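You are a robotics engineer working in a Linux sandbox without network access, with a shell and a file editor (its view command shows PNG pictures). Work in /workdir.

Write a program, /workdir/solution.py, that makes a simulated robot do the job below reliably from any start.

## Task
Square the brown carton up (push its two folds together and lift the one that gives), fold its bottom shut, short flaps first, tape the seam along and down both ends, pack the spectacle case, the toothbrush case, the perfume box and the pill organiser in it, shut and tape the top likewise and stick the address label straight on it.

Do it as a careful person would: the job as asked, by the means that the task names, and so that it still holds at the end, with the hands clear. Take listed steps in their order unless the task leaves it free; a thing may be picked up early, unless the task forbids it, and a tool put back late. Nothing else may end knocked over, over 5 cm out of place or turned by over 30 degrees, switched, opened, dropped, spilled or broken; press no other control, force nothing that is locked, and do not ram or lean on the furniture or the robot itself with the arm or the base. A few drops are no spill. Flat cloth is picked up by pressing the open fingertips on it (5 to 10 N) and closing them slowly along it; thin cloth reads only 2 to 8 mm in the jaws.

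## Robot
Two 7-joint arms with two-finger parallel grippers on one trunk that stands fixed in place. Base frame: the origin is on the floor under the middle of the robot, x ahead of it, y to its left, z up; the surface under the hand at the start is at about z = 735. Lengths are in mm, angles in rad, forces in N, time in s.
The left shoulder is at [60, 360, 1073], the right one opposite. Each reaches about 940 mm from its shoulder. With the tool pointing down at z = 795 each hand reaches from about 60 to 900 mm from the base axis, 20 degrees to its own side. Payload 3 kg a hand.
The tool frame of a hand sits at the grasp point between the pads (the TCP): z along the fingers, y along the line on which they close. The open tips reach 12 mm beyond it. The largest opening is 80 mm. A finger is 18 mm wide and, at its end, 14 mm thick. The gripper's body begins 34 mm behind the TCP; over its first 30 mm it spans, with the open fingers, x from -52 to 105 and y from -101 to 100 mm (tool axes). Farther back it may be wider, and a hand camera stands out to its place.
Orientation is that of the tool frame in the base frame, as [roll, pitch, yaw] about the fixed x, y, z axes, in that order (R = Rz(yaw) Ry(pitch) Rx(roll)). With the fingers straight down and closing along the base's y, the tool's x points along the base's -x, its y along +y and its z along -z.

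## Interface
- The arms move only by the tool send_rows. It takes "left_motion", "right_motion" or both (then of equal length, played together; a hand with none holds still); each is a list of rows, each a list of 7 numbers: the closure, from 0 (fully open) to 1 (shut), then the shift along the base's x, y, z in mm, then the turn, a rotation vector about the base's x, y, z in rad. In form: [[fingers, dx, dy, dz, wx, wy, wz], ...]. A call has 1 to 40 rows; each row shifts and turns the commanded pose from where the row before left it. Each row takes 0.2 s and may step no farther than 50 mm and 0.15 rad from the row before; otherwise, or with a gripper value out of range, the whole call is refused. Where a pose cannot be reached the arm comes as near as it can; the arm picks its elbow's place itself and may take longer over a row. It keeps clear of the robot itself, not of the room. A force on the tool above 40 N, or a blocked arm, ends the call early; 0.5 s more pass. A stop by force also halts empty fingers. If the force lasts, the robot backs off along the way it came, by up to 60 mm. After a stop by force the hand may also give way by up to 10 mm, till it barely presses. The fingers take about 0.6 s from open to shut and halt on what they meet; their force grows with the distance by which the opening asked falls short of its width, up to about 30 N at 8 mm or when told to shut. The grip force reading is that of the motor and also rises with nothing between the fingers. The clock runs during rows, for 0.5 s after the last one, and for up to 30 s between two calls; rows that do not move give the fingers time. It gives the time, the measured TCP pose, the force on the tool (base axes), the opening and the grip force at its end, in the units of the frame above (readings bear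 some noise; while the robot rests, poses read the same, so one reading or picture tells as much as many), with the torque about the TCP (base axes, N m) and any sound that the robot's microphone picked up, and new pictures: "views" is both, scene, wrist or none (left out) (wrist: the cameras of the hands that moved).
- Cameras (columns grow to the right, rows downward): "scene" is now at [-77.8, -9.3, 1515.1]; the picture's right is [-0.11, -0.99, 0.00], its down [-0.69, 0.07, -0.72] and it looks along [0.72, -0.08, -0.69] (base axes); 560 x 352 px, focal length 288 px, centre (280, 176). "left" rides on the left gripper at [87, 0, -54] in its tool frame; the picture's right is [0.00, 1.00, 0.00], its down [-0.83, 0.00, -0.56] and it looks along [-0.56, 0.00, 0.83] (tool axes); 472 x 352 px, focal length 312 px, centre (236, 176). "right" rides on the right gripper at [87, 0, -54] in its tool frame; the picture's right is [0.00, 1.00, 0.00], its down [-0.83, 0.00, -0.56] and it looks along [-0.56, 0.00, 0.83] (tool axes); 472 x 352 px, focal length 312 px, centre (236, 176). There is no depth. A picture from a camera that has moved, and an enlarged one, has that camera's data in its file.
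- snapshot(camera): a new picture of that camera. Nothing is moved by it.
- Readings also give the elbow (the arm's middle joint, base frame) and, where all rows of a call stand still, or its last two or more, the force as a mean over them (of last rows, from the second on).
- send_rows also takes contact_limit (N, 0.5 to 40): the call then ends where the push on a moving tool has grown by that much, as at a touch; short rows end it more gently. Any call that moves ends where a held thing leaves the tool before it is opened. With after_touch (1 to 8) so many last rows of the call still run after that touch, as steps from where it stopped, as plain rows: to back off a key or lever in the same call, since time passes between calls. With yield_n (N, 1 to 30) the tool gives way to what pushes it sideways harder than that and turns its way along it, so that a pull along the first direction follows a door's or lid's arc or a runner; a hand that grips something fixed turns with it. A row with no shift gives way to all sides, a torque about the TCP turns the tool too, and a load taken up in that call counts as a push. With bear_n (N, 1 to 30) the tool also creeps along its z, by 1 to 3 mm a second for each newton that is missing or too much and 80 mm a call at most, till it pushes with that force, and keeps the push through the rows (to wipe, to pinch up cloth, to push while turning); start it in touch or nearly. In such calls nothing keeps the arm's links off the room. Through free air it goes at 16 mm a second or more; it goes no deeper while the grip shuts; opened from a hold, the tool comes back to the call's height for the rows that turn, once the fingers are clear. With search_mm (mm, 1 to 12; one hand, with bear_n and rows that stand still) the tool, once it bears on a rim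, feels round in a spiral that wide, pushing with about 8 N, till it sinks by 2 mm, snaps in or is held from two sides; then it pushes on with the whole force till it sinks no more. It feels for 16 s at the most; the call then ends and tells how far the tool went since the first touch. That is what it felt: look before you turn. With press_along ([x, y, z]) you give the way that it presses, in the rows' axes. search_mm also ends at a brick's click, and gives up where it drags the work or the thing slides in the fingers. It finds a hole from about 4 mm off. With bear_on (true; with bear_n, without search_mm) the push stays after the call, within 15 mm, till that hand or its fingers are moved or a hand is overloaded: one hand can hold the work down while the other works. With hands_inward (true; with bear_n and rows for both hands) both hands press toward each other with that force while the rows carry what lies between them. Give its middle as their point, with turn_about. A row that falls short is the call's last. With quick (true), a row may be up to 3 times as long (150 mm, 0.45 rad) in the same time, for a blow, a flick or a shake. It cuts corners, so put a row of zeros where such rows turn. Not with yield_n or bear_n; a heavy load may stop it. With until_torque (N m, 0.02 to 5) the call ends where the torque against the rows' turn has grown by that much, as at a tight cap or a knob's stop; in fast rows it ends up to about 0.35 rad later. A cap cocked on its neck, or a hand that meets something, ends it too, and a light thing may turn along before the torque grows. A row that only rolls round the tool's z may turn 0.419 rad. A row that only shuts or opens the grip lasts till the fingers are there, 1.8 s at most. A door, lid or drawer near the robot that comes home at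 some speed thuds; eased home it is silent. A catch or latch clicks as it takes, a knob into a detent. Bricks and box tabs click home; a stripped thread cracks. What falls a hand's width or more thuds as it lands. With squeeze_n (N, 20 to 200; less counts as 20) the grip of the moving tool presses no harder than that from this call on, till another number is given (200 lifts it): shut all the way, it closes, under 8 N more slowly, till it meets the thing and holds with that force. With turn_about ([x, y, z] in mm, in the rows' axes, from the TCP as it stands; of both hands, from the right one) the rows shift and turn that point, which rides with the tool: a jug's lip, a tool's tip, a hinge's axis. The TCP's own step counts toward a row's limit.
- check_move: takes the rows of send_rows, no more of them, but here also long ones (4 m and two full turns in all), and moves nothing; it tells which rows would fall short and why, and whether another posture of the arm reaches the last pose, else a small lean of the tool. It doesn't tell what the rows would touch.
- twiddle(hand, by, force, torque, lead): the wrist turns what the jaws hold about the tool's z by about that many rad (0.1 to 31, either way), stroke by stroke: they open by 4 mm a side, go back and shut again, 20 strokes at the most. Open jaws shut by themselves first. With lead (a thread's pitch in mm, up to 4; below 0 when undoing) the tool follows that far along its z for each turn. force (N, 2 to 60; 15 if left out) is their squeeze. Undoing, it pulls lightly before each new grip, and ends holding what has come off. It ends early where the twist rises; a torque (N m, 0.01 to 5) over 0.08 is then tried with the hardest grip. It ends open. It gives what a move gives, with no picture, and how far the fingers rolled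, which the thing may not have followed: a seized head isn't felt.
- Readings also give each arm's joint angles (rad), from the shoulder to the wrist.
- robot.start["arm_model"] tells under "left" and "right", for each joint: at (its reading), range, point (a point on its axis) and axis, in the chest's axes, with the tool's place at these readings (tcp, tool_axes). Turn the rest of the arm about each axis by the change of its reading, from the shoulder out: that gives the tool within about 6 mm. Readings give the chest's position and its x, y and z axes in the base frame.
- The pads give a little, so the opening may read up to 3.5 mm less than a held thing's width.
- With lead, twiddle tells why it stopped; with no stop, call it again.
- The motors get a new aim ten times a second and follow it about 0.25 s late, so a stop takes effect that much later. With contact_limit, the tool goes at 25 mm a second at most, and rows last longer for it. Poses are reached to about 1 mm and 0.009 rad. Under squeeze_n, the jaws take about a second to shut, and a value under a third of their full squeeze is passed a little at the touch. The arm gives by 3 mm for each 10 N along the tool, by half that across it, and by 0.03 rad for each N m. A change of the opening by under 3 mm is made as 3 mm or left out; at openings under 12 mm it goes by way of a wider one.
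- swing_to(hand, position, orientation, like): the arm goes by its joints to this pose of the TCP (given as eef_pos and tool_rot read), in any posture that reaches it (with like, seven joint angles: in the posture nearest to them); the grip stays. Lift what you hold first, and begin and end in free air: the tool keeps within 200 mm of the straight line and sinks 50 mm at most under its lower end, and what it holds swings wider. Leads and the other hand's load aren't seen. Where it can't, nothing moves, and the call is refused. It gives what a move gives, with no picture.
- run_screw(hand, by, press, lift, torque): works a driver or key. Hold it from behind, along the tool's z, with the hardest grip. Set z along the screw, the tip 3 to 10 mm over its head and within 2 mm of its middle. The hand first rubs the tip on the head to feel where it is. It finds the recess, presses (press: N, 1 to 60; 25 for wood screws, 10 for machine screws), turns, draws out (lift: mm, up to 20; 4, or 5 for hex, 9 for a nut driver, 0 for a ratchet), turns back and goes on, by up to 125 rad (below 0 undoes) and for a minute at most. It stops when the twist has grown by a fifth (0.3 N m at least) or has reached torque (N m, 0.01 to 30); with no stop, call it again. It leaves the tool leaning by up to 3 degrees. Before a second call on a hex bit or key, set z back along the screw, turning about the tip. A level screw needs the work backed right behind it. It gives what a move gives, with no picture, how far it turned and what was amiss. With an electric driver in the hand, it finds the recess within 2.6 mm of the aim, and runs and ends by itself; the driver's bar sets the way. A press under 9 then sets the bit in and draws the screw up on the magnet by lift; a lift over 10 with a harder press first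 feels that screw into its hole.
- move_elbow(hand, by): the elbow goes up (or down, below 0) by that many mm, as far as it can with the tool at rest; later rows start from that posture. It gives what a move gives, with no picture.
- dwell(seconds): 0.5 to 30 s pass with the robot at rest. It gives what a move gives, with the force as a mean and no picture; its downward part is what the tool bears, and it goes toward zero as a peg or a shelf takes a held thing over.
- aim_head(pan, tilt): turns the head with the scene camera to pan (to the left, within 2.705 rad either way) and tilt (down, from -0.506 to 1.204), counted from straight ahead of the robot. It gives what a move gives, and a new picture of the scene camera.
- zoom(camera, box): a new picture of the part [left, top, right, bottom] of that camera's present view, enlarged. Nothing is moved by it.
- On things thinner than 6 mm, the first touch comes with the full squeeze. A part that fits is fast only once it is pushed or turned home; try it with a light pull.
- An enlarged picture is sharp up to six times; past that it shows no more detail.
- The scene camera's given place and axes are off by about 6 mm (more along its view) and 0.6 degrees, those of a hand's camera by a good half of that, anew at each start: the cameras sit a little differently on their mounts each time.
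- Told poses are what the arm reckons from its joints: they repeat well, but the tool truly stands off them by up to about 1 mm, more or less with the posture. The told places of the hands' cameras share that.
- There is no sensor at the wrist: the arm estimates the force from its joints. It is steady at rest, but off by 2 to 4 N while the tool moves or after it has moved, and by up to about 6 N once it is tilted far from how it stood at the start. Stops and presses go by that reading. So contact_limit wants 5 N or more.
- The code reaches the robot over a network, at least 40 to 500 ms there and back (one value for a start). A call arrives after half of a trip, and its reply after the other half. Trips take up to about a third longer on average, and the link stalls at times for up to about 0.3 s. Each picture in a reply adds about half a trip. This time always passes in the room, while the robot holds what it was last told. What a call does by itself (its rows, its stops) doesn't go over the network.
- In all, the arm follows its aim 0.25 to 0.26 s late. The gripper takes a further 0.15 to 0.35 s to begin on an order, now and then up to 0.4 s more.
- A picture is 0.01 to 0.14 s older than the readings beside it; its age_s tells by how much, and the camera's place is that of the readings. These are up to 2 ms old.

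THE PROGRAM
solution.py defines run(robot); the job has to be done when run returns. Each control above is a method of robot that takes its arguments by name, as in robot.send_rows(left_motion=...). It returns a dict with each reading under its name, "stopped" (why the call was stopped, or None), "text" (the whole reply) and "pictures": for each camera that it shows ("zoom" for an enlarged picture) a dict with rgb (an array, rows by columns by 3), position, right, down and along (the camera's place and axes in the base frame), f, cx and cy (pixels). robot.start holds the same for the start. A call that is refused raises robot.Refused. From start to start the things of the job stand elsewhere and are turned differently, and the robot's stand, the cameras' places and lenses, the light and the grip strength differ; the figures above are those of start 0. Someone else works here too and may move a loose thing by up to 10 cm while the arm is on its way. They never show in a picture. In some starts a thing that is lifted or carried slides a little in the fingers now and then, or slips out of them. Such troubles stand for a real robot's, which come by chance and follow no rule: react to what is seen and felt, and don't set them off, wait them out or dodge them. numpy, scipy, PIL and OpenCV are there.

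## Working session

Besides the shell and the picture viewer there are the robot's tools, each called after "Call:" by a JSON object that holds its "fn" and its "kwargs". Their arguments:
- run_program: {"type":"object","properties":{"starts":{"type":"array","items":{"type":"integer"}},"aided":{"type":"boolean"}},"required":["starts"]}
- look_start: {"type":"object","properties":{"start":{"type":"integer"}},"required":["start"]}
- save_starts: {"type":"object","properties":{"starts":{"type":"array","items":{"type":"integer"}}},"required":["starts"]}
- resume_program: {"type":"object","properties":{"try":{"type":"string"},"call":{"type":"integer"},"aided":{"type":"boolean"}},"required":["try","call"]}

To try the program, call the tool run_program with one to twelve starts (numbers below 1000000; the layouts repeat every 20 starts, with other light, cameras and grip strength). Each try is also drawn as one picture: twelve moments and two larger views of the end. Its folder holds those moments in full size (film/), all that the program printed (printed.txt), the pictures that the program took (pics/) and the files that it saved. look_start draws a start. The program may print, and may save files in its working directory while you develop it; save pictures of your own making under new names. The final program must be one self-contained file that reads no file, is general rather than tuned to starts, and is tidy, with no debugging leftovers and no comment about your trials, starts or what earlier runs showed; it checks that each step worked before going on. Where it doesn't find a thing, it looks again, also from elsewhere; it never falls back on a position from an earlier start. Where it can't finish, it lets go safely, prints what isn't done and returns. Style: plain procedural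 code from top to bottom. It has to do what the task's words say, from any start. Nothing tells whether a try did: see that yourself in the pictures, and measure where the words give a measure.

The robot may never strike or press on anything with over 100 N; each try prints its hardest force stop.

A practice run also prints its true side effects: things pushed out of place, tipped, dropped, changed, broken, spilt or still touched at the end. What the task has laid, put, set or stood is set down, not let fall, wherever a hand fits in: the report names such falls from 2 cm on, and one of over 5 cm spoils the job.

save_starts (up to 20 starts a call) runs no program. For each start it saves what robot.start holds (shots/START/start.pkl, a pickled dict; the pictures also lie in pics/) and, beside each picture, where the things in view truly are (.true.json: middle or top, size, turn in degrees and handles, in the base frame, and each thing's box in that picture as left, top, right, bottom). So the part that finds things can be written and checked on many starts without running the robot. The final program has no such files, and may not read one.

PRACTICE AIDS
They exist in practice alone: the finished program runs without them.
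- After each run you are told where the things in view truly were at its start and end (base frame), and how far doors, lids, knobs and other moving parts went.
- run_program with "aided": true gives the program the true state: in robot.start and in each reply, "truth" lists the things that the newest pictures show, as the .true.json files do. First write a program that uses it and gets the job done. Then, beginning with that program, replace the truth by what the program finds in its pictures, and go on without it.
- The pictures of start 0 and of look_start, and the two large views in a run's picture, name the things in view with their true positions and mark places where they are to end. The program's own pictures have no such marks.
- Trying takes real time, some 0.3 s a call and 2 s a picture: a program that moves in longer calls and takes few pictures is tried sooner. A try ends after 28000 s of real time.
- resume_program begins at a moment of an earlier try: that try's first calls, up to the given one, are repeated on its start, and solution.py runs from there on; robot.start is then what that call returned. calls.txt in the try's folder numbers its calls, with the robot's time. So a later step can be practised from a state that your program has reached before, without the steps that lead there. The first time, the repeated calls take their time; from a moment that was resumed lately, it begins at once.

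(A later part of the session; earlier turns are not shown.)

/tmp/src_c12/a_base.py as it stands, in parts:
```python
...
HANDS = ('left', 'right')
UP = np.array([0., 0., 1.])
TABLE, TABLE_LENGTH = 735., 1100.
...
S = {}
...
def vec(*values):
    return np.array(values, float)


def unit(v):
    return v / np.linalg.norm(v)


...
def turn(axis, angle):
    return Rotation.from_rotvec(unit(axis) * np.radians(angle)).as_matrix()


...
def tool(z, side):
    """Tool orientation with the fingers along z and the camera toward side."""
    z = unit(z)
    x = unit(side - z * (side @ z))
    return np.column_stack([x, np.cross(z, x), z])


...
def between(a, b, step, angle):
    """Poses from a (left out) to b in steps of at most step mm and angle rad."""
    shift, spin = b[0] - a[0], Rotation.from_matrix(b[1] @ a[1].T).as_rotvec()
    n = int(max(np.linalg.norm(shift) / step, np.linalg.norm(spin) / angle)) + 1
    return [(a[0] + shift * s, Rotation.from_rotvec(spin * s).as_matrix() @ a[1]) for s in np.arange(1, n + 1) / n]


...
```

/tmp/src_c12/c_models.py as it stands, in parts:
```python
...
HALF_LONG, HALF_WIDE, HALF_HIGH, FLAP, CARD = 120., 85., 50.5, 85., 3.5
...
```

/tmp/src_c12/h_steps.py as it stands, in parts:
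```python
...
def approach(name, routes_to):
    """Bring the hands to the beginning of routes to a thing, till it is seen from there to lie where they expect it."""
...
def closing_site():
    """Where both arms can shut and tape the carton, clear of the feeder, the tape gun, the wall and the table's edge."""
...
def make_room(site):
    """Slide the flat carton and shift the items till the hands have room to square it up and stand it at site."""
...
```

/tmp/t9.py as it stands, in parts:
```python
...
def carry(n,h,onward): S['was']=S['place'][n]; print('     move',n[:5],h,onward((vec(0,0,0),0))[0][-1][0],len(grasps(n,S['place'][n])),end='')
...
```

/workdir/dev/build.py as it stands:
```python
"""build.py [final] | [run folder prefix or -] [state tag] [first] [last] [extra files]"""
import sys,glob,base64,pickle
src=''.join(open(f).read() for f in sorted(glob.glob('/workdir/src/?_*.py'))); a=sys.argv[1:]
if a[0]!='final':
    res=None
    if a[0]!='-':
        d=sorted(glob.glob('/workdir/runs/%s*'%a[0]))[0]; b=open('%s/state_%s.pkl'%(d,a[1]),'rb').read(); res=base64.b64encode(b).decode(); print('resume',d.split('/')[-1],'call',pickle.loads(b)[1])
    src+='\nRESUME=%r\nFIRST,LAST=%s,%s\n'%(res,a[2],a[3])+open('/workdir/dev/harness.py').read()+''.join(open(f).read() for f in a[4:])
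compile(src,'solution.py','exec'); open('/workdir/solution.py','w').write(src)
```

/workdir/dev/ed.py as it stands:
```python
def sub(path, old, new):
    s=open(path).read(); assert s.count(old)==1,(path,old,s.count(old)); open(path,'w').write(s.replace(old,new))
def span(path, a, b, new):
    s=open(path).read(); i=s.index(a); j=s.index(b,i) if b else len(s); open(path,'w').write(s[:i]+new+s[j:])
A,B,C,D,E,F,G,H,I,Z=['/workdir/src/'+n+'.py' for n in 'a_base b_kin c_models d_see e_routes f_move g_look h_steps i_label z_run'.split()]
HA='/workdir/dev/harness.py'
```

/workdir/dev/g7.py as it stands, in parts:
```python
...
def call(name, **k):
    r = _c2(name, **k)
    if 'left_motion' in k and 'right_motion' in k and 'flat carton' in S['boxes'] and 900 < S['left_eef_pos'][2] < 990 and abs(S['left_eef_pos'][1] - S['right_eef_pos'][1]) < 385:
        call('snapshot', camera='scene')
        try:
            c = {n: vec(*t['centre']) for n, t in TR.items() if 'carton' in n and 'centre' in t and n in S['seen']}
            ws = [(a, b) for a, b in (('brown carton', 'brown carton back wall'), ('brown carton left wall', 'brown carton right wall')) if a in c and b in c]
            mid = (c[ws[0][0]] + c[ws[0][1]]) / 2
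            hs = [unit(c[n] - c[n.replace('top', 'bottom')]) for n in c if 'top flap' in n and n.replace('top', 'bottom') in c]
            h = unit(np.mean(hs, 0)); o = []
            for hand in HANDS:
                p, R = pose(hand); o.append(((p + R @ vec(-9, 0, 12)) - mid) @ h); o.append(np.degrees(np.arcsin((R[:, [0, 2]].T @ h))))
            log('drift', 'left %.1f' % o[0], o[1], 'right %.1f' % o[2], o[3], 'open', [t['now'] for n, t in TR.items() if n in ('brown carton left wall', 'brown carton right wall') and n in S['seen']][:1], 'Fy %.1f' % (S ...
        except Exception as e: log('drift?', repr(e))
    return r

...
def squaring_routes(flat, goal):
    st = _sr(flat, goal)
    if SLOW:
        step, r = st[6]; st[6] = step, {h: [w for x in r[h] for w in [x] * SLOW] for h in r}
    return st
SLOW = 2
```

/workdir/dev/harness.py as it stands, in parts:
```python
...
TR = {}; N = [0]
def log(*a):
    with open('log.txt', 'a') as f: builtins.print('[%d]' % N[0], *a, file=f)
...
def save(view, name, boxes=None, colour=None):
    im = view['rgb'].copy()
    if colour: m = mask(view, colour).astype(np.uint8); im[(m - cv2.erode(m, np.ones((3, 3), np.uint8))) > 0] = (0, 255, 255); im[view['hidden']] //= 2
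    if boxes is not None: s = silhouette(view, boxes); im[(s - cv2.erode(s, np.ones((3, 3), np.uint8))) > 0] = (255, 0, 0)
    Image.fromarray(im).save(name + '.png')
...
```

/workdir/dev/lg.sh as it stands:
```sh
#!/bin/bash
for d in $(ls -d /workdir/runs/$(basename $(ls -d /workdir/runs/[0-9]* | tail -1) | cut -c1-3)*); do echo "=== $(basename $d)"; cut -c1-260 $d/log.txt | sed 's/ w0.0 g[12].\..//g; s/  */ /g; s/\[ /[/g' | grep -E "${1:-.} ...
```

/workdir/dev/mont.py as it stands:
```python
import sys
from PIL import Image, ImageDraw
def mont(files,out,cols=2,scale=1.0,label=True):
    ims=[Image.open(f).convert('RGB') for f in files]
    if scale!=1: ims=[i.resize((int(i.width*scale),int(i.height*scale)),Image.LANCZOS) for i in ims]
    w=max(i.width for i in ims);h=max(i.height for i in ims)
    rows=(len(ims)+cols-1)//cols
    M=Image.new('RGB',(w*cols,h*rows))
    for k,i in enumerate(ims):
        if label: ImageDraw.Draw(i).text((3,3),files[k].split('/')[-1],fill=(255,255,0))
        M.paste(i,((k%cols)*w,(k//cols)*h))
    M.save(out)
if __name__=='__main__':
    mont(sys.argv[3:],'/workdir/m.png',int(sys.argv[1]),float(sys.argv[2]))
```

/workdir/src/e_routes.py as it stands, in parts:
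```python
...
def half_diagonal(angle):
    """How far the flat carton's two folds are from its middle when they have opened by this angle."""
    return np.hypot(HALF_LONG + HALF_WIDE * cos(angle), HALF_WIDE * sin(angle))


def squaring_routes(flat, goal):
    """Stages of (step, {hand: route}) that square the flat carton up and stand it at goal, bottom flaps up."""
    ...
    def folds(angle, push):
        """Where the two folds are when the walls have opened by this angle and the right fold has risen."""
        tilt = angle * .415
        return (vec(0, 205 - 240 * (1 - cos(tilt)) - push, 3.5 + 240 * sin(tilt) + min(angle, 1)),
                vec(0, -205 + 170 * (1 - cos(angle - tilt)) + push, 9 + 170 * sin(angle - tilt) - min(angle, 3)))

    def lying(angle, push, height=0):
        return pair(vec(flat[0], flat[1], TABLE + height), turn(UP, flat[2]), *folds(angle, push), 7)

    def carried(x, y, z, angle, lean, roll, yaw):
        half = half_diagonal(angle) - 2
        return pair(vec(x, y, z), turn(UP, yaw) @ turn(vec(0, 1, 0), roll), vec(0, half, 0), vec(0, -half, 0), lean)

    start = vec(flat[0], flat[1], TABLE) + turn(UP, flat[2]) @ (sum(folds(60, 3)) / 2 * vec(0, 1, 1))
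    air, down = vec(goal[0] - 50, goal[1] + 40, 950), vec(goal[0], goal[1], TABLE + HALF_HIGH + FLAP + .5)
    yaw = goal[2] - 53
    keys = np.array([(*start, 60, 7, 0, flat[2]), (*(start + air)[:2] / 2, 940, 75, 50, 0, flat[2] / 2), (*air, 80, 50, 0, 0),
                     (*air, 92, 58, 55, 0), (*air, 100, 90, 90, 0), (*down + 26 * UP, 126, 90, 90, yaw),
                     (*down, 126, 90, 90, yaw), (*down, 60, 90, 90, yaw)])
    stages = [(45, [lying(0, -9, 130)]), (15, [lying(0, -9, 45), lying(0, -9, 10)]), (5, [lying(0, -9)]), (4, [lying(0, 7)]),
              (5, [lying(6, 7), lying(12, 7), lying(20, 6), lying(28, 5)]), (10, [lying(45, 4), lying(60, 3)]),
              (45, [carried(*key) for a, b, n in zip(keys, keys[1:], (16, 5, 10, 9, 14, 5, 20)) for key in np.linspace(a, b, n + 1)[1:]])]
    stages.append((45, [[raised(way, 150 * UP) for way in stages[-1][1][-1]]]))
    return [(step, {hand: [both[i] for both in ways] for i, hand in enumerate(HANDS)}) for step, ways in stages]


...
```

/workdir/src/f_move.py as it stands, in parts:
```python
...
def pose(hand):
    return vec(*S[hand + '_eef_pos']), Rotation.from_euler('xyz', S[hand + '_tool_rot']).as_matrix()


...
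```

```bash
cd /workdir; dev/lg.sh 'drift|\] carton|FAIL|PRINT'
```

```text
=== 102_start47
[71] drift left 1.1 [0.2 -0.1] right 0.9 [-0. 0.4] open [80.3] Fy 5.8
[73] drift left -0.8 [5.6 -3.7] right -18.0 [5.6 3.9] open [104.9] Fy 5.5
[79] carton [682.3 -95.1 64.7 -1.9 0.3 -0. -0.7 -4.6] err [-1.4 3.6 -0.3] [0.92] ri=-0
=== 102_start50
[71] drift left -1.9 [0.1 -0. ] right -2.0 [0.1 -0.2] open [80.7] Fy -1.0
[73] drift left -3.0 [8.1 -5.8] right -29.7 [8.3 5.6] open [106.1] Fy -3.2
[79] carton [715.7 -56.5 53.8 -1.6 -0.4 -0.7 0. -1.9] err [-1.4 2.5 -0.2] [0.91] 
=== 102_start55
[70] drift left -0.5 [-0.3 -0.1] right 0.0 [-0.1 0.1] open [80.0] Fy 6.3
[72] drift left -15.7 [8.8 -3. ] right -31.0 [8.7 3.2] open [104.1] Fy 1.4
[78] carton [734.1 -24.5 64.6 -2.6 0.1 -2. -0.5 -4.3] err [2.5 5.1 -0.4] [0.93] 
```

```bash
cd /workdir; python3 - <<'E'
exec(open('/workdir/dev/ed.py').read())
span(E,"    start = vec(flat[0], flat[1], TABLE) + turn","    stages.append((45, [[raised",'''    def carry(*keys):
        return [carried(*key) for a, (*b, n) in zip(keys, keys[1:]) for key in np.linspace(a[:7], b, n + 1)[1:]]

    start = vec(flat[0], flat[1], TABLE) + turn(UP, flat[2]) @ (sum(folds(50, 3)) / 2 * vec(0, 1, 1))
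    air, down = vec(goal[0] - 50, goal[1] + 40, 930), vec(goal[0], goal[1], TABLE + HALF_HIGH + FLAP)
    yaw = goal[2] - 53
    keys = [(*start, 50, 7, 0, flat[2]), (*(start + air)[:2] / 2, 920, 53, 50, 0, flat[2] / 2, 14), (*air, 56, 90, 0, 0, 10),
            (*air, 60, 90, 90, 0, 15), (*down + 20 * UP, 63, 90, 90, yaw, 8),
            (*down, 64, 90, 90, yaw, 4), (*down, 126, 90, 90, yaw, 16), (*down, 60, 90, 90, yaw, 20)]
    stages = [(45, [lying(0, -9, 130)]), (15, [lying(0, -9, 45), lying(0, -9, 10)]), (5, [lying(0, -9)]), (4, [lying(0, 7)]),
              (5, [lying(6, 7), lying(12, 7), lying(20, 6), lying(28, 5)]), (10, [lying(40, 4), lying(50, 3)]),
              (45, carry(*keys[:3])), (45, carry(*keys[2:5])), (45, carry(*keys[4:]))]
''')
s=open('/workdir/dev/g7.py').read().replace("900 < S['left_eef_pos'][2] < 990","875 < S['left_eef_pos'][2] < 990").replace("< 385","< 400").replace("step, r = st[6]; st[6] = step, {h: [w for x in r[h] for w in [x] * SLOW] for h in r}","for i in (6, 7): step, r = st[i]; st[i] = step, {h: [w for a, b in zip([st[i - 1][1][h][-1]] + r[h], r[h]) for w in (between(a, b, 1e9, 9)[:0] + [((a[0] + b[0]) / 2, Rotation.from_matrix([a[1], b[1]]).mean().as_matrix(), b[2]), b])] for h in r}")
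open('/workdir/dev/g7.py','w').write(s)
E
python3 dev/build.py - - 0 2 dev/g7.py
```

```text
(no output)
```

Call:
{"fn": "run_program", "kwargs": {"starts": [50,47,55], "aided": true}}

```text
start 50: the program ran to its end; ended at 123 s after 82 calls; force stops 0; side effects: none; picture: runs/103_start50/film.png
truly, at the start (base frame, mm): brown carton middle [691.0, -17.0, 737.0], turned -85.0 degrees; spectacle case middle [685.0, 354.0, 752.0], turned 160.0 degrees; brown carton inside top [647.0, -21.0, 823.0], turned -85.0 degrees; toothbrush case middle [740.0, -427.0, 748.0], turned -84.0 degrees; perfume box middle [740.0, 189.0, 753.0], turned 49.0 degrees; pill organiser middle [671.0, -442.0, 746.0], turned -92.0 degrees; address label middle [901.0, 306.0, 810.0], turned -96.0 degrees; brown carton back bottom flap middle [611.0, -194.0, 747.0], turned to 0.0 degrees (shut 90.0, open 0.0); brown carton back wall middle [705.0, -187.0, 747.0], turned to 178.0 degrees (shut 90.0, open 0.0); brown carton front bottom flap middle [597.0, -25.0, 737.0], turned to 0.0 degrees (shut 90.0, open 0.0); brown carton left bottom flap middle [598.0, 10.0, 744.0], turned to 0.0 degrees (shut 90.0, open 0.0); brown carton back top flap middle [798.0, -179.0, 747.0], turned to 0.0 degrees (shut 90.0, open 0.0); brown carton left wall middle [688.0, 18.0, 744.0], turned to 2.0 degrees (shut 90.0, open 0.0); brown carton front top flap middle [784.0, -10.0, 737.0], turned to 0.0 degrees (shut 90.0, open 0.0); brown carton left top flap middle [778.0, 25.0, 744.0], turned to 0.0 degrees (shut 90.0, open 0.0)
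truly, at the end (base frame, mm): brown carton middle [617.0, -41.0, 871.0], turned -112.0 degrees; spectacle case middle [685.0, 354.0, 752.0], turned 160.0 degrees; brown carton inside top [698.0, -74.0, 916.0], turned -112.0 degrees; toothbrush case middle [738.0, -478.0, 748.0], turned -84.0 degrees; perfume box middle [740.0, 189.0, 753.0], turned 49.0 degrees; pill organiser middle [671.0, -442.0, 746.0], turned -92.0 degrees; address label middle [901.0, 306.0, 810.0], turned -96.0 degrees
truly, parts that move: brown carton back bottom flap turns from 90 (shut) to 0 (open) degrees: 0 at the start, 0 to 0 on the way, 0 at the end; brown carton back wall turns from 90 (shut) to 0 (open) degrees: 178 at the start, 95.3 to 178 on the way, 95.3 at the end; brown carton front bottom flap turns from 90 (shut) to 0 (open) degrees: 0 at the start, 0 to 0 on the way, -0 at the end; brown carton left bottom flap turns from 90 (shut) to 0 (open) degrees: 0 at the start, 0 to 0 on the way, 0 at the end; brown carton back top flap turns from 90 (shut) to 0 (open) degrees: 0 at the start, 0 to 0 on the way, 0 at the end; brown carton left wall turns from 90 (shut) to 0 (open) degrees: 2 at the start, 2 to 84.7 on the way, 84.7 at the end; brown carton front top flap turns from 90 (shut) to 0 (open) degrees: 0 at the start, 0 to 0.1 on the way, 0.1 at the end; brown carton left top flap turns from 90 (shut) to 0 (open) degrees: 0 at the start, 0 to 0 on the way, 0 at the end

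start 47: the program ran to its end; ended at 201 s after 152 calls; force stops 0; side effects: none; picture: runs/103_start47/film.png
truly, at the start (base frame, mm): brown carton middle [737.0, -47.0, 737.0], turned -90.0 degrees; spectacle case middle [641.0, 293.0, 752.0], turned -9.0 degrees; brown carton inside top [692.0, -47.0, 823.0], turned -90.0 degrees; toothbrush case middle [705.0, -534.0, 748.0], turned -80.0 degrees; perfume box middle [734.0, 127.0, 753.0], turned 114.0 degrees; pill organiser middle [622.0, -515.0, 746.0], turned -107.0 degrees; address label middle [837.0, 213.0, 810.0], turned -90.0 degrees; brown carton back bottom flap middle [643.0, -217.0, 747.0], turned to 0.0 degrees (shut 90.0, open 0.0); brown carton right bottom flap middle [647.0, -252.0, 740.0], turned to -0.0 degrees (shut 90.0, open 0.0); brown carton left bottom flap middle [647.0, -12.0, 744.0], turned to 0.0 degrees (shut 90.0, open 0.0); brown carton front bottom flap middle [643.0, -47.0, 737.0], turned to 0.0 degrees (shut 90.0, open 0.0); brown carton left wall middle [737.0, -12.0, 744.0], turned to 2.0 degrees (shut 90.0, open 0.0); brown carton back wall middle [737.0, -217.0, 747.0], turned to 178.0 degrees (shut 90.0, open 0.0); label feeder middle [863.0, 213.0, 772.0], turned -90.0 degrees; brown carton left top flap middle [827.0, -12.0, 744.0], turned to 0.0 degrees (shut 90.0, open 0.0)
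truly, at the end (base frame, mm): brown carton middle [390.0, 161.0, 32.0], turned -79.0 degrees; spectacle case middle [641.0, 293.0, 752.0], turned -9.0 degrees; toothbrush case middle [705.0, -534.0, 748.0], turned -80.0 degrees; perfume box middle [695.0, 167.0, 753.0], turned 114.0 degrees; pill organiser middle [622.0, -515.0, 746.0], turned -107.0 degrees; address label middle [837.0, 213.0, 810.0], turned -90.0 degrees
truly, parts that move: brown carton back bottom flap turns from 90 (shut) to 0 (open) degrees: 0 at the start, 0 to 0 on the way, 0 at the end; brown carton right bottom flap turns from 90 (shut) to 0 (open) degrees: -0 at the start, -0 to -0 on the way, -0 at the end; brown carton left bottom flap turns from 90 (shut) to 0 (open) degrees: 0 at the start, 0 to 0 on the way, 0 at the end; brown carton front bottom flap turns from 90 (shut) to 0 (open) degrees: 0 at the start, 0 to 0 on the way, 0 at the end; brown carton left wall turns from 90 (shut) to 0 (open) degrees: 2 at the start, 2 to 59.5 on the way, 59.5 at the end; brown carton back wall turns from 90 (shut) to 0 (open) degrees: 178 at the start, 120.5 to 178 on the way, 120.5 at the end; brown carton left top flap turns from 90 (shut) to 0 (open) degrees: 0 at the start, 0 to 0 on the way, 0 at the end; brown carton front top flap turns from 90 (shut) to 0 (open) degrees: 0 at the start, 0 to 0 on the way, 0 at the end
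Trying again, because the carton does not stand as it should
Trying again, because the flat carton is not to be seen

start 55: the program ran to its end; ended at 132 s after 81 calls; force stops 0; side effects: none; picture: runs/103_start55/film.png
truly, at the start (base frame, mm): spectacle case middle [770.0, 271.0, 752.0], turned 172.0 degrees; brown carton inside top [699.0, -43.0, 823.0], turned -85.0 degrees; toothbrush case middle [809.0, -458.0, 748.0], turned -89.0 degrees; perfume box middle [840.0, 164.0, 753.0], turned 66.0 degrees; pill organiser middle [714.0, -547.0, 746.0], turned -65.0 degrees; address label middle [947.0, 223.0, 810.0], turned -72.0 degrees; brown carton back bottom flap middle [665.0, -216.0, 747.0], turned to 0.0 degrees (shut 90.0, open 0.0); brown carton back wall middle [759.0, -208.0, 747.0], turned to 178.0 degrees (shut 90.0, open 0.0); brown carton front bottom flap middle [650.0, -47.0, 737.0], turned to 0.0 degrees (shut 90.0, open 0.0); brown carton left bottom flap middle [651.0, -12.0, 744.0], turned to 0.0 degrees (shut 90.0, open 0.0); brown carton back top flap middle [852.0, -200.0, 747.0], turned to 0.0 degrees (shut 90.0, open 0.0); brown carton left wall middle [741.0, -4.0, 744.0], turned to 2.0 degrees (shut 90.0, open 0.0); brown carton front top flap middle [837.0, -31.0, 737.0], turned to 0.0 degrees (shut 90.0, open 0.0)
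truly, at the end (base frame, mm): brown carton middle [649.0, 15.0, 871.0], turned -112.0 degrees; spectacle case middle [770.0, 271.0, 752.0], turned 172.0 degrees; brown carton inside top [729.0, -18.0, 916.0], turned -112.0 degrees; toothbrush case middle [768.0, -459.0, 748.0], turned -90.0 degrees; perfume box middle [840.0, 164.0, 753.0], turned 66.0 degrees; pill organiser middle [714.0, -547.0, 746.0], turned -65.0 degrees; address label middle [947.0, 223.0, 810.0], turned -72.0 degrees
truly, parts that move: brown carton back bottom flap turns from 90 (shut) to 0 (open) degrees: 0 at the start, 0 to 0 on the way, 0 at the end; brown carton back wall turns from 90 (shut) to 0 (open) degrees: 178 at the start, 95.9 to 178 on the way, 95.9 at the end; brown carton front bottom flap turns from 90 (shut) to 0 (open) degrees: 0 at the start, 0 to 0 on the way, -0 at the end; brown carton left bottom flap turns from 90 (shut) to 0 (open) degrees: 0 at the start, 0 to 0 on the way, 0 at the end; brown carton back top flap turns from 90 (shut) to 0 (open) degrees: 0 at the start, 0 to 0 on the way, 0 at the end; brown carton left wall turns from 90 (shut) to 0 (open) degrees: 2 at the start, 2 to 84.1 on the way, 84.1 at the end; brown carton front top flap turns from 90 (shut) to 0 (open) degrees: 0 at the start, 0 to 0.1 on the way, 0.1 at the end; brown carton left top flap turns from 90 (shut) to 0 (open) degrees: 0 at the start, 0 to 0 on the way, 0 at the end
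```

```bash
cd /workdir; dev/lg.sh 'drift|\] carton|FAIL|PRINT'
```

```text
=== 103_start47
[70] drift left 0.1 [0. 0.] right 0.3 [0.1 -0.2] open [52.7] Fy 7.4
[72] drift left 71.3 [-51.5 -4. ] right 42.9 [-51.7 4.4] open [59.5] Fy 7.5
[74] drift? IndexError('list index out of range')
[76] drift? IndexError('list index out of range')
[82] carton [1027.6 -102. 77. 0. 2.6 -2.2 0. -1. ] err [722.7 -246.4 -24. ] [0.06, 0.07] 
[82] PRINT Trying again, because the carton does not stand as it should
[117] PRINT Trying again, because the flat carton is not to be seen
[152] FAILED RuntimeError('the flat carton is not to be seen') [('attempt', 939), ('square_up', 1266), ('make_room', 1243), ('locate', 1819), ('locate', 1050)]
=== 103_start50
[71] drift left -1.0 [-0.1 0.1] right -1.7 [0. -0.1] open [54.5] Fy 0.4
[73] drift left 18.8 [0.4 -0. ] right 16.0 [0.6 -0.1] open [59.9] Fy -3.2
[75] drift left 19.6 [-3. -0.2] right 16.2 [-2.9 0.1] open [62.7] Fy -2.3
[77] drift left 18.6 [-2.8 0.1] right 16.2 [-3. 0.1] open [67.1] Fy -0.7
[82] carton [692.9 -79.6 67. -1.7 -0. 0. 0.2 4.4] err [-4.5 -6.1 -1. ] [0.96] 
=== 103_start55
[70] drift left 0.9 [0. -0.1] right -0.7 [-0. -0.] open [53.4] Fy 5.8
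[72] drift left 14.1 [0.4 -0.1] right 12.3 [0.3 0. ] open [59.3] Fy 5.3
[74] drift left 13.8 [-0.6 0.1] right 13.1 [-0.6 -0.1] open [62.0] Fy 3.2
[76] drift left 13.9 [-0.3 -0.5] right 11.6 [0. 0.3] open [66.6] Fy 2.7
[81] carton [725.5 -25.4 66.7 -3. -0.3 -2.1 -0.5 4.6] err [-3.9 -7.9 -1.3] [0.94] 
```

```bash
cd /workdir; python3 - <<'E'
s=open('/workdir/dev/g7.py').read()
s=s.replace("SLOW = 2","SLOW = 0").replace("call('snapshot', camera='scene')","call('snapshot', camera='scene'); seen = S['seen']; [Image.fromarray(call('snapshot', camera=h)['pictures'][h]['rgb'][200:]).save('h%03d_%s.png' % (N[0] - (h == 'right'), h)) for h in HANDS]; S['seen'] = seen").replace("875 < S","850 < S")
s+='''
_m3 = move
def move(routes, *a, **k):
    n = len(list(routes.values())[0])
    if len(routes) == 2 and n in (24, 23):
        for i in range(0, n, 4): _m3({h: r[i:i + 4] for h, r in routes.items()}, *a, **k)
    else: return _m3(routes, *a, **k)
'''
open('/workdir/dev/g8.py','w').write(s)
E
python3 dev/build.py - - 0 2 dev/g8.py
```

```text
(no output)
```

Call:
{"fn": "run_program", "kwargs": {"starts": [44,55], "aided": true}}

```text
start 44: the program ran to its end; ended at 174 s after 179 calls; force stops 0; side effects: none; picture: runs/104_start44/film.png
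truly, at the start (base frame, mm): brown carton middle [705.0, 61.0, 737.0], turned -91.0 degrees; spectacle case middle [610.0, 357.0, 752.0], turned -79.0 degrees; brown carton inside top [660.0, 62.0, 823.0], turned -91.0 degrees; toothbrush case middle [692.0, -372.0, 748.0], turned -92.0 degrees; perfume box middle [723.0, 288.0, 753.0], turned -150.0 degrees; pill organiser middle [628.0, -419.0, 746.0], turned -95.0 degrees; address label middle [882.0, 314.0, 810.0], turned -84.0 degrees; brown carton back bottom flap middle [607.0, -107.0, 747.0], turned to 0.0 degrees (shut 90.0, open 0.0); brown carton back wall middle [701.0, -109.0, 747.0], turned to 178.0 degrees (shut 90.0, open 0.0); brown carton front bottom flap middle [611.0, 63.0, 737.0], turned to 0.0 degrees (shut 90.0, open 0.0); brown carton left bottom flap middle [616.0, 98.0, 744.0], turned to 0.0 degrees (shut 90.0, open 0.0); brown carton back top flap middle [795.0, -111.0, 747.0], turned to 0.0 degrees (shut 90.0, open 0.0); brown carton left wall middle [706.0, 96.0, 744.0], turned to 2.0 degrees (shut 90.0, open 0.0); brown carton front top flap middle [799.0, 59.0, 737.0], turned to 0.0 degrees (shut 90.0, open 0.0); brown carton left top flap middle [796.0, 94.0, 744.0], turned to 0.0 degrees (shut 90.0, open 0.0)
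truly, at the end (base frame, mm): brown carton middle [336.0, 183.0, 68.0], turned -79.0 degrees; spectacle case middle [610.0, 357.0, 752.0], turned -79.0 degrees; toothbrush case middle [692.0, -372.0, 748.0], turned -92.0 degrees; perfume box middle [723.0, 288.0, 753.0], turned -150.0 degrees; pill organiser middle [628.0, -419.0, 746.0], turned -95.0 degrees; address label middle [882.0, 314.0, 810.0], turned -84.0 degrees
truly, parts that move: brown carton back bottom flap turns from 90 (shut) to 0 (open) degrees: 0 at the start, 0 to 0 on the way, 0 at the end; brown carton back wall turns from 90 (shut) to 0 (open) degrees: 178 at the start, 119.4 to 178 on the way, 119.6 at the end; brown carton front bottom flap turns from 90 (shut) to 0 (open) degrees: 0 at the start, 0 to 0 on the way, 0 at the end; brown carton left bottom flap turns from 90 (shut) to 0 (open) degrees: 0 at the start, 0 to 0.1 on the way, 0.1 at the end; brown carton back top flap turns from 90 (shut) to 0 (open) degrees: 0 at the start, 0 to 0 on the way, -0 at the end; brown carton left wall turns from 90 (shut) to 0 (open) degrees: 2 at the start, 2 to 60.6 on the way, 60.4 at the end; brown carton front top flap turns from 90 (shut) to 0 (open) degrees: 0 at the start, 0 to 0 on the way, 0 at the end; brown carton left top flap turns from 90 (shut) to 0 (open) degrees: 0 at the start, 0 to 0 on the way, -0 at the end
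Trying again, because the carton does not stand as it should
Trying again, because the flat carton is not to be seen

start 55: the program ran to its end; ended at 140 s after 124 calls; force stops 0; side effects: none; picture: runs/104_start55/film.png
truly, at the start (base frame, mm): spectacle case middle [770.0, 271.0, 752.0], turned 172.0 degrees; brown carton inside top [699.0, -43.0, 823.0], turned -85.0 degrees; toothbrush case middle [809.0, -458.0, 748.0], turned -89.0 degrees; perfume box middle [840.0, 164.0, 753.0], turned 66.0 degrees; pill organiser middle [714.0, -547.0, 746.0], turned -65.0 degrees; address label middle [947.0, 223.0, 810.0], turned -72.0 degrees; brown carton back bottom flap middle [665.0, -216.0, 747.0], turned to 0.0 degrees (shut 90.0, open 0.0); brown carton back wall middle [759.0, -208.0, 747.0], turned to 178.0 degrees (shut 90.0, open 0.0); brown carton front bottom flap middle [650.0, -47.0, 737.0], turned to 0.0 degrees (shut 90.0, open 0.0); brown carton left bottom flap middle [651.0, -12.0, 744.0], turned to 0.0 degrees (shut 90.0, open 0.0); brown carton back top flap middle [852.0, -200.0, 747.0], turned to 0.0 degrees (shut 90.0, open 0.0); brown carton left wall middle [741.0, -4.0, 744.0], turned to 2.0 degrees (shut 90.0, open 0.0); brown carton front top flap middle [837.0, -31.0, 737.0], turned to 0.0 degrees (shut 90.0, open 0.0)
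truly, at the end (base frame, mm): brown carton middle [656.0, 13.0, 871.0], turned -111.0 degrees; spectacle case middle [770.0, 271.0, 752.0], turned 172.0 degrees; brown carton inside top [737.0, -18.0, 916.0], turned -111.0 degrees; toothbrush case middle [766.0, -459.0, 748.0], turned -90.0 degrees; perfume box middle [840.0, 164.0, 753.0], turned 66.0 degrees; pill organiser middle [714.0, -547.0, 746.0], turned -65.0 degrees; address label middle [947.0, 223.0, 810.0], turned -72.0 degrees
truly, parts that move: brown carton back bottom flap turns from 90 (shut) to 0 (open) degrees: 0 at the start, 0 to 0 on the way, 0 at the end; brown carton back wall turns from 90 (shut) to 0 (open) degrees: 178 at the start, 95.6 to 178 on the way, 95.6 at the end; brown carton front bottom flap turns from 90 (shut) to 0 (open) degrees: 0 at the start, 0 to 0 on the way, -0 at the end; brown carton left bottom flap turns from 90 (shut) to 0 (open) degrees: 0 at the start, 0 to 0 on the way, 0 at the end; brown carton back top flap turns from 90 (shut) to 0 (open) degrees: 0 at the start, 0 to 0 on the way, 0 at the end; brown carton left wall turns from 90 (shut) to 0 (open) degrees: 2 at the start, 2 to 84.4 on the way, 84.4 at the end; brown carton front top flap turns from 90 (shut) to 0 (open) degrees: 0 at the start, 0 to 0 on the way, 0 at the end; brown carton left top flap turns from 90 (shut) to 0 (open) degrees: 0 at the start, 0 to 0 on the way, 0 at the end
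```

```bash
cd /workdir; dev/lg.sh 'drift|\] carton|FAIL|PRINT'; python3 dev/mont.py 4 .7 $(ls runs/104_start55/h*png | head -20)
```

```text
=== 104_start44
[54] drift left -0.2 [0.2 0.1] right -2.1 [-0.1 -0. ] open [52.8] Fy 3.1
[58] drift left 0.0 [-0. -0.] right -0.7 [0.1 -0. ] open [53.6] Fy 1.0
[62] drift left -0.2 [0.1 0. ] right 0.1 [-0. -0.1] open [53.8] Fy -0.4
[66] drift left 25.5 [-0.1 -0. ] right 26.5 [-0.1 -0.2] open [55.5] Fy 0.9
[70] drift left 73.8 [-40.6 -11.2] right 70.7 [-41.1 -10.3] open [58.0] Fy 0.0
[74] drift left 73.1 [-45.8 -0.4] right 69.4 [-45.9 0.5] open [59.6] Fy 1.2
[78] drift left 55.9 [-80.8 -0.2] right 53.9 [-80.6 0.4] open [60.4] Fy 0.5
[82] drift? IndexError('list index out of range')
[86] drift? IndexError('list index out of range')
[90] drift? IndexError('list index out of range')
[94] drift? IndexError('list index out of range')
[98] drift? IndexError('list index out of range')
[102] drift? IndexError('list index out of range')
[107] carton [1024.5 -26.9 80.7 0. 3.4 0. 0. -1. ] err [779.7 -191.4 -20.3] [0.01, 0.07] 
[107] PRINT Trying again, because the carton does not stand as it should
[143] PRINT Trying again, because the flat carton is not to be seen
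[179] FAILED RuntimeError('the flat carton is not to be seen') [('attempt', 939), ('square_up', 1266), ('make_room', 1243), ('locate', 1819), ('locate', 1050)]
=== 104_start55
[72] drift left -0.6 [-0. -0.6] right -0.9 [-0.1 -0.1] open [52.5] Fy 4.1
[76] drift left -1.0 [0.1 -0.7] right -1.1 [-0. -0.5] open [53.4] Fy 5.8
[80] drift left -2.0 [-0.1 -0.3] right -0.5 [0. -0.] open [53.4] Fy 2.6
[84] drift left -2.4 [-0.1 -0.1] right -0.6 [0.2 0. ] open [54.4] Fy 6.4
[88] drift left 22.0 [-0.3 -0.3] right 23.2 [-0.3 -0.2] open [56.7] Fy 2.9
[92] drift left 20.4 [0.1 0. ] right 24.0 [-0.3 -0.3] open [59.1] Fy 4.9
[96] drift left 20.4 [-0.5 0. ] right 23.5 [-0.2 -0.6] open [60.3] Fy 4.0
[100] drift left 21.1 [-0.5 -0.1] right 23.5 [-0.4 -0.5] open [61.2] Fy 4.6
[104] drift left 21.5 [-0. -0.] right 22.9 [0.1 -0.6] open [61.9] Fy 4.1
[108] drift left 20.7 [0.1 0.3] right 23.1 [0.3 -0.6] open [63.2] Fy 3.8
[112] drift left 21.1 [-0. 0.4] right 24.0 [0.2 -0.6] open [64.5] Fy 3.7
[116] drift left 20.7 [-0.1 0.4] right 24.0 [-0.1 -0.6] open [65.5] Fy 5.7
[120] drift left 1.3 [-0. -0.2] right -0.2 [0.1 0.1] open [84.4] Fy -1.7
[124] carton [733.4 -25.5 67.9 -2.7 -0.3 -2.4 -0.4 4.4] err [-3.6 -7.4 -1.1] [0.93] 
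```

View /workdir/m.png

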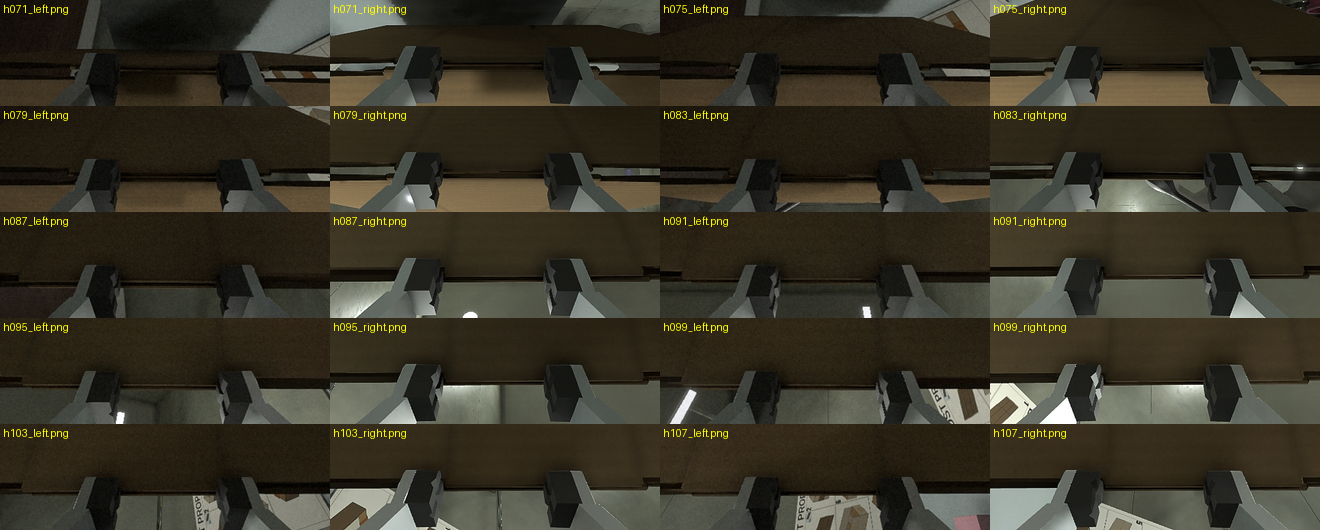

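```bash
cd /workdir; cat > dev/g9.py <<'E'

def drift(tag):
    call('snapshot', camera='scene')
    c = {n: vec(*t['centre']) for n, t in TR.items() if 'carton' in n and 'centre' in t and n in S['seen']}
    ws = [(a, b) for a, b in (('brown carton', 'brown carton back wall'), ('brown carton left wall', 'brown carton right wall')) if a in c and b in c]
    mid = (c[ws[0][0]] + c[ws[0][1]]) / 2
    h = unit(np.mean([unit(c[n] - c[n.replace('top', 'bottom')]) for n in c if 'top flap' in n and n.replace('top', 'bottom') in c], 0)); o = []
    for hand in HANDS:
        p, R = pose(hand); o.append(((p + R @ vec(-9, 0, 12)) - mid) @ h)
    log('drift', tag, vec(*o), 'twist %.1f' % np.degrees(np.arcsin(R[:, 0] @ h)), 'Fy %.1f' % (S['left_contact_force'][1] - S['right_contact_force'][1]), 'z %d' % mid[2])
    return np.abs(o).max()
def pair(middle, frame, left, right, lean):
    ways = []
    for side, offset in ((1, left), (-1, right)):
        R = frame @ turn(vec(1, 0, 0), -side * lean) @ tool(-UP, vec(0, side, 0))
        ways.append((middle + frame @ offset - R @ vec(-9, 0, 12), R, .4))
    return ways
def carried(x, y, z, angle, lean, roll, yaw):
    half = half_diagonal(angle) - 2
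    return pair(vec(x, y, z), turn(UP, yaw) @ turn(vec(0, 1, 0), roll), vec(0, half, 0), vec(0, -half, 0), lean)
def extra_step():
    def routes_to(flat):
        return {hand: [[way for _, routes in squaring_routes(flat, site) for way in routes[hand]]] for hand in HANDS}
    site = S['site'] = vec(*closing_site()[:2], 64)
    make_room(site); approach('flat carton', routes_to); flat = S['place']['flat carton']
    for step, routes in squaring_routes(flat, site)[:6]: move(routes, step)
    m = sum(pose(h)[0] + pose(h)[1] @ vec(-9, 0, 12) for h in HANDS) / 2
    key = [vec(*m, 50, 7, 0, flat[2])]
    def to(k, n):
        ws = [carried(*x) for x in np.linspace(key[0], k, n + 1)[1:]]; key[0] = vec(*k)
        move({h: [w[i] for w in ws] for i, h in enumerate(HANDS)}, 45, .15)
    air = (site[0] - 20, site[1] + 40, 930)
    to((*air, 66, 50, 0, 0), 18); drift('lifted')
    for a in (70, 78, 86, 94, 102):
        to((*air, a, 90, 0, 0), 5)
        if drift('up %d' % a) > 22: break
        to((*air, a + 4, 50, 0, 0), 5)
        if drift('back %d' % (a + 4)) > 22: break
E
python3 dev/build.py - - 0 1 dev/g9.py
```

```text
(no output)
```

Call:
{"fn": "run_program", "kwargs": {"starts": [44,50,47], "aided": true}}

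```text
start 44: the program ran to its end; ended at 60 s after 56 calls; force stops 0; side effects: none; picture: runs/105_start44/film.png
truly, at the start (base frame, mm): brown carton middle [705.0, 61.0, 737.0], turned -91.0 degrees; spectacle case middle [610.0, 357.0, 752.0], turned -79.0 degrees; brown carton inside top [660.0, 62.0, 823.0], turned -91.0 degrees; toothbrush case middle [692.0, -372.0, 748.0], turned -92.0 degrees; perfume box middle [723.0, 288.0, 753.0], turned -150.0 degrees; pill organiser middle [628.0, -419.0, 746.0], turned -95.0 degrees; address label middle [882.0, 314.0, 810.0], turned -84.0 degrees; brown carton back bottom flap middle [607.0, -107.0, 747.0], turned to 0.0 degrees (shut 90.0, open 0.0); brown carton back wall middle [701.0, -109.0, 747.0], turned to 178.0 degrees (shut 90.0, open 0.0); brown carton front bottom flap middle [611.0, 63.0, 737.0], turned to 0.0 degrees (shut 90.0, open 0.0); brown carton left bottom flap middle [616.0, 98.0, 744.0], turned to 0.0 degrees (shut 90.0, open 0.0); brown carton back top flap middle [795.0, -111.0, 747.0], turned to 0.0 degrees (shut 90.0, open 0.0); brown carton left wall middle [706.0, 96.0, 744.0], turned to 2.0 degrees (shut 90.0, open 0.0); brown carton front top flap middle [799.0, 59.0, 737.0], turned to 0.0 degrees (shut 90.0, open 0.0); brown carton left top flap middle [796.0, 94.0, 744.0], turned to 0.0 degrees (shut 90.0, open 0.0)
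truly, at the end (base frame, mm): brown carton middle [647.0, 90.0, 737.0], turned -86.0 degrees; spectacle case middle [610.0, 357.0, 752.0], turned -79.0 degrees; brown carton inside top [603.0, 88.0, 823.0], turned -86.0 degrees; toothbrush case middle [692.0, -372.0, 748.0], turned -92.0 degrees; perfume box middle [789.0, 269.0, 753.0], turned -150.0 degrees; pill organiser middle [628.0, -419.0, 746.0], turned -95.0 degrees; address label middle [882.0, 314.0, 810.0], turned -84.0 degrees; brown carton back wall middle [657.0, -71.0, 793.0], turned to 162.0 degrees (shut 90.0, open 0.0); brown carton left wall middle [645.0, 130.0, 767.0], turned to 18.0 degrees (shut 90.0, open 0.0); brown carton left top flap middle [735.0, 136.0, 766.0], turned to 0.6 degrees (shut 90.0, open 0.0); brown carton back top flap middle [751.0, -65.0, 793.0], turned to 0.1 degrees (shut 90.0, open 0.0); brown carton back bottom flap middle [564.0, -77.0, 793.0], turned to 0.2 degrees (shut 90.0, open 0.0); brown carton right bottom flap middle [570.0, -116.0, 764.0], turned to 0.8 degrees (shut 90.0, open 0.0); brown carton left bottom flap middle [555.0, 124.0, 767.0], turned to 0.3 degrees (shut 90.0, open 0.0); brown carton front top flap middle [741.0, 96.0, 737.0], turned to 0.4 degrees (shut 90.0, open 0.0); brown carton front bottom flap middle [554.0, 85.0, 737.0], turned to 0.2 degrees (shut 90.0, open 0.0)
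truly, parts that move: brown carton back bottom flap turns from 90 (shut) to 0 (open) degrees: 0 at the start, 0 to 0.2 on the way, 0.2 at the end; brown carton back wall turns from 90 (shut) to 0 (open) degrees: 178 at the start, 106.3 to 178 on the way, 162 at the end; brown carton front bottom flap turns from 90 (shut) to 0 (open) degrees: 0 at the start, 0 to 0.2 on the way, 0.2 at the end; brown carton left bottom flap turns from 90 (shut) to 0 (open) degrees: 0 at the start, 0 to 0.3 on the way, 0.3 at the end; brown carton back top flap turns from 90 (shut) to 0 (open) degrees: 0 at the start, 0 to 0.1 on the way, 0.1 at the end; brown carton left wall turns from 90 (shut) to 0 (open) degrees: 2 at the start, 2 to 73.7 on the way, 18 at the end; brown carton front top flap turns from 90 (shut) to 0 (open) degrees: 0 at the start, 0 to 0.4 on the way, 0.4 at the end; brown carton left top flap turns from 90 (shut) to 0 (open) degrees: 0 at the start, 0 to 0.6 on the way, 0.6 at the end

start 50: the program ran to its end; ended at 105 s after 91 calls; force stops 0; side effects: none; picture: runs/105_start50/film.png
truly, at the start (base frame, mm): brown carton middle [691.0, -17.0, 737.0], turned -85.0 degrees; spectacle case middle [685.0, 354.0, 752.0], turned 160.0 degrees; brown carton inside top [647.0, -21.0, 823.0], turned -85.0 degrees; toothbrush case middle [740.0, -427.0, 748.0], turned -84.0 degrees; perfume box middle [740.0, 189.0, 753.0], turned 49.0 degrees; pill organiser middle [671.0, -442.0, 746.0], turned -92.0 degrees; address label middle [901.0, 306.0, 810.0], turned -96.0 degrees; brown carton back bottom flap middle [611.0, -194.0, 747.0], turned to 0.0 degrees (shut 90.0, open 0.0); brown carton back wall middle [705.0, -187.0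, 747.0], turned to 178.0 degrees (shut 90.0, open 0.0); brown carton front bottom flap middle [597.0, -25.0, 737.0], turned to 0.0 degrees (shut 90.0, open 0.0); brown carton left bottom flap middle [598.0, 10.0, 744.0], turned to 0.0 degrees (shut 90.0, open 0.0); brown carton back top flap middle [798.0, -179.0, 747.0], turned to 0.0 degrees (shut 90.0, open 0.0); brown carton left wall middle [688.0, 18.0, 744.0], turned to 2.0 degrees (shut 90.0, open 0.0); brown carton front top flap middle [784.0, -10.0, 737.0], turned to 0.0 degrees (shut 90.0, open 0.0); brown carton left top flap middle [778.0, 25.0, 744.0], turned to 0.0 degrees (shut 90.0, open 0.0)
truly, at the end (base frame, mm): brown carton middle [697.0, 49.0, 737.0], turned -94.0 degrees; spectacle case middle [685.0, 354.0, 752.0], turned 160.0 degrees; brown carton inside top [653.0, 52.0, 824.0], turned -94.0 degrees; toothbrush case middle [738.0, -477.0, 748.0], turned -84.0 degrees; perfume box middle [668.0, 231.0, 753.0], turned 51.0 degrees; pill organiser middle [671.0, -442.0, 746.0], turned -92.0 degrees; address label middle [901.0, 306.0, 810.0], turned -96.0 degrees; brown carton back wall middle [687.0, -106.0, 809.0], turned to 156.2 degrees (shut 90.0, open 0.0); brown carton left wall middle [700.0, 92.0, 775.0], turned to 23.8 degrees (shut 90.0, open 0.0); brown carton back top flap middle [781.0, -112.0, 809.0], turned to 0.5 degrees (shut 90.0, open 0.0); brown carton back bottom flap middle [593.0, -100.0, 809.0], turned to 0.2 degrees (shut 90.0, open 0.0); brown carton left bottom flap middle [610.0, 98.0, 774.0], turned to 0.6 degrees (shut 90.0, open 0.0); brown carton right bottom flap middle [595.0, -143.0, 772.0], turned to 0.5 degrees (shut 90.0, open 0.0); brown carton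 left top flap middle [790.0, 86.0, 774.0], turned to 0.6 degrees (shut 90.0, open 0.0); brown carton front bottom flap middle [603.0, 55.0, 737.0], turned to -0.2 degrees (shut 90.0, open 0.0); brown carton front top flap middle [791.0, 43.0, 737.0], turned to 0.2 degrees (shut 90.0, open 0.0)
truly, parts that move: brown carton back bottom flap turns from 90 (shut) to 0 (open) degrees: 0 at the start, 0 to 0.2 on the way, 0.2 at the end; brown carton back wall turns from 90 (shut) to 0 (open) degrees: 178 at the start, 98.3 to 178 on the way, 156.2 at the end; brown carton front bottom flap turns from 90 (shut) to 0 (open) degrees: 0 at the start, -0.2 to 0 on the way, -0.2 at the end; brown carton left bottom flap turns from 90 (shut) to 0 (open) degrees: 0 at the start, 0 to 0.6 on the way, 0.6 at the end; brown carton back top flap turns from 90 (shut) to 0 (open) degrees: 0 at the start, 0 to 0.5 on the way, 0.5 at the end; brown carton left wall turns from 90 (shut) to 0 (open) degrees: 2 at the start, 2 to 81.7 on the way, 23.8 at the end; brown carton front top flap turns from 90 (shut) to 0 (open) degrees: 0 at the start, 0 to 0.2 on the way, 0.2 at the end; brown carton left top flap turns from 90 (shut) to 0 (open) degrees: 0 at the start, 0 to 0.6 on the way, 0.6 at the end

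start 47: the program ran to its end; ended at 97 s after 79 calls; force stops 0; side effects: none; picture: runs/105_start47/film.png
truly, at the start (base frame, mm): brown carton middle [737.0, -47.0, 737.0], turned -90.0 degrees; spectacle case middle [641.0, 293.0, 752.0], turned -9.0 degrees; brown carton inside top [692.0, -47.0, 823.0], turned -90.0 degrees; toothbrush case middle [705.0, -534.0, 748.0], turned -80.0 degrees; perfume box middle [734.0, 127.0, 753.0], turned 114.0 degrees; pill organiser middle [622.0, -515.0, 746.0], turned -107.0 degrees; address label middle [837.0, 213.0, 810.0], turned -90.0 degrees; brown carton back bottom flap middle [643.0, -217.0, 747.0], turned to 0.0 degrees (shut 90.0, open 0.0); brown carton right bottom flap middle [647.0, -252.0, 740.0], turned to -0.0 degrees (shut 90.0, open 0.0); brown carton left bottom flap middle [647.0, -12.0, 744.0], turned to 0.0 degrees (shut 90.0, open 0.0); brown carton front bottom flap middle [643.0, -47.0, 737.0], turned to 0.0 degrees (shut 90.0, open 0.0); brown carton left wall middle [737.0, -12.0, 744.0], turned to 2.0 degrees (shut 90.0, open 0.0); brown carton back wall middle [737.0, -217.0, 747.0], turned to 178.0 degrees (shut 90.0, open 0.0); label feeder middle [863.0, 213.0, 772.0], turned -90.0 degrees; brown carton left top flap middle [827.0, -12.0, 744.0], turned to 0.0 degrees (shut 90.0, open 0.0)
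truly, at the end (base frame, mm): brown carton middle [685.0, 4.0, 737.0], turned -88.0 degrees; spectacle case middle [641.0, 293.0, 752.0], turned -9.0 degrees; brown carton inside top [640.0, 2.0, 824.0], turned -88.0 degrees; toothbrush case middle [705.0, -534.0, 748.0], turned -80.0 degrees; perfume box middle [685.0, 186.0, 753.0], turned 114.0 degrees; pill organiser middle [622.0, -515.0, 746.0], turned -107.0 degrees; address label middle [837.0, 213.0, 810.0], turned -90.0 degrees; brown carton back wall middle [691.0, -156.0, 799.0], turned to 159.7 degrees (shut 90.0, open 0.0); brown carton back bottom flap middle [597.0, -159.0, 799.0], turned to 0.0 degrees (shut 90.0, open 0.0); brown carton left wall middle [683.0, 45.0, 771.0], turned to 20.3 degrees (shut 90.0, open 0.0); brown carton right bottom flap middle [602.0, -199.0, 767.0], turned to 0.9 degrees (shut 90.0, open 0.0); brown carton left bottom flap middle [594.0, 41.0, 770.0], turned to 0.3 degrees (shut 90.0, open 0.0); brown carton back top flap middle [784.0, -152.0, 800.0], turned to -1.0 degrees (shut 90.0, open 0.0); brown carton left top flap middle [773.0, 48.0, 770.0], turned to 0.4 degrees (shut 90.0, open 0.0); brown carton front bottom flap middle [591.0, 1.0, 738.0], turned to 0.5 degrees (shut 90.0, open 0.0); brown carton front top flap middle [779.0, 7.0, 738.0], turned to 0.4 degrees (shut 90.0, open 0.0)
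truly, parts that move: brown carton back bottom flap turns from 90 (shut) to 0 (open) degrees: 0 at the start, 0 to 0 on the way, 0 at the end; brown carton right bottom flap turns from 90 (shut) to 0 (open) degrees: -0 at the start, -0 to 0.9 on the way, 0.9 at the end; brown carton left bottom flap turns from 90 (shut) to 0 (open) degrees: 0 at the start, 0 to 0.3 on the way, 0.3 at the end; brown carton front bottom flap turns from 90 (shut) to 0 (open) degrees: 0 at the start, 0 to 0.8 on the way, 0.5 at the end; brown carton left wall turns from 90 (shut) to 0 (open) degrees: 2 at the start, 2 to 81.5 on the way, 20.3 at the end; brown carton back wall turns from 90 (shut) to 0 (open) degrees: 178 at the start, 98.5 to 178 on the way, 159.7 at the end; brown carton left top flap turns from 90 (shut) to 0 (open) degrees: 0 at the start, 0 to 0.4 on the way, 0.4 at the end; brown carton front top flap turns from 90 (shut) to 0 (open) degrees: 0 at the start, 0 to 0.4 on the way, 0.4 at the end
```

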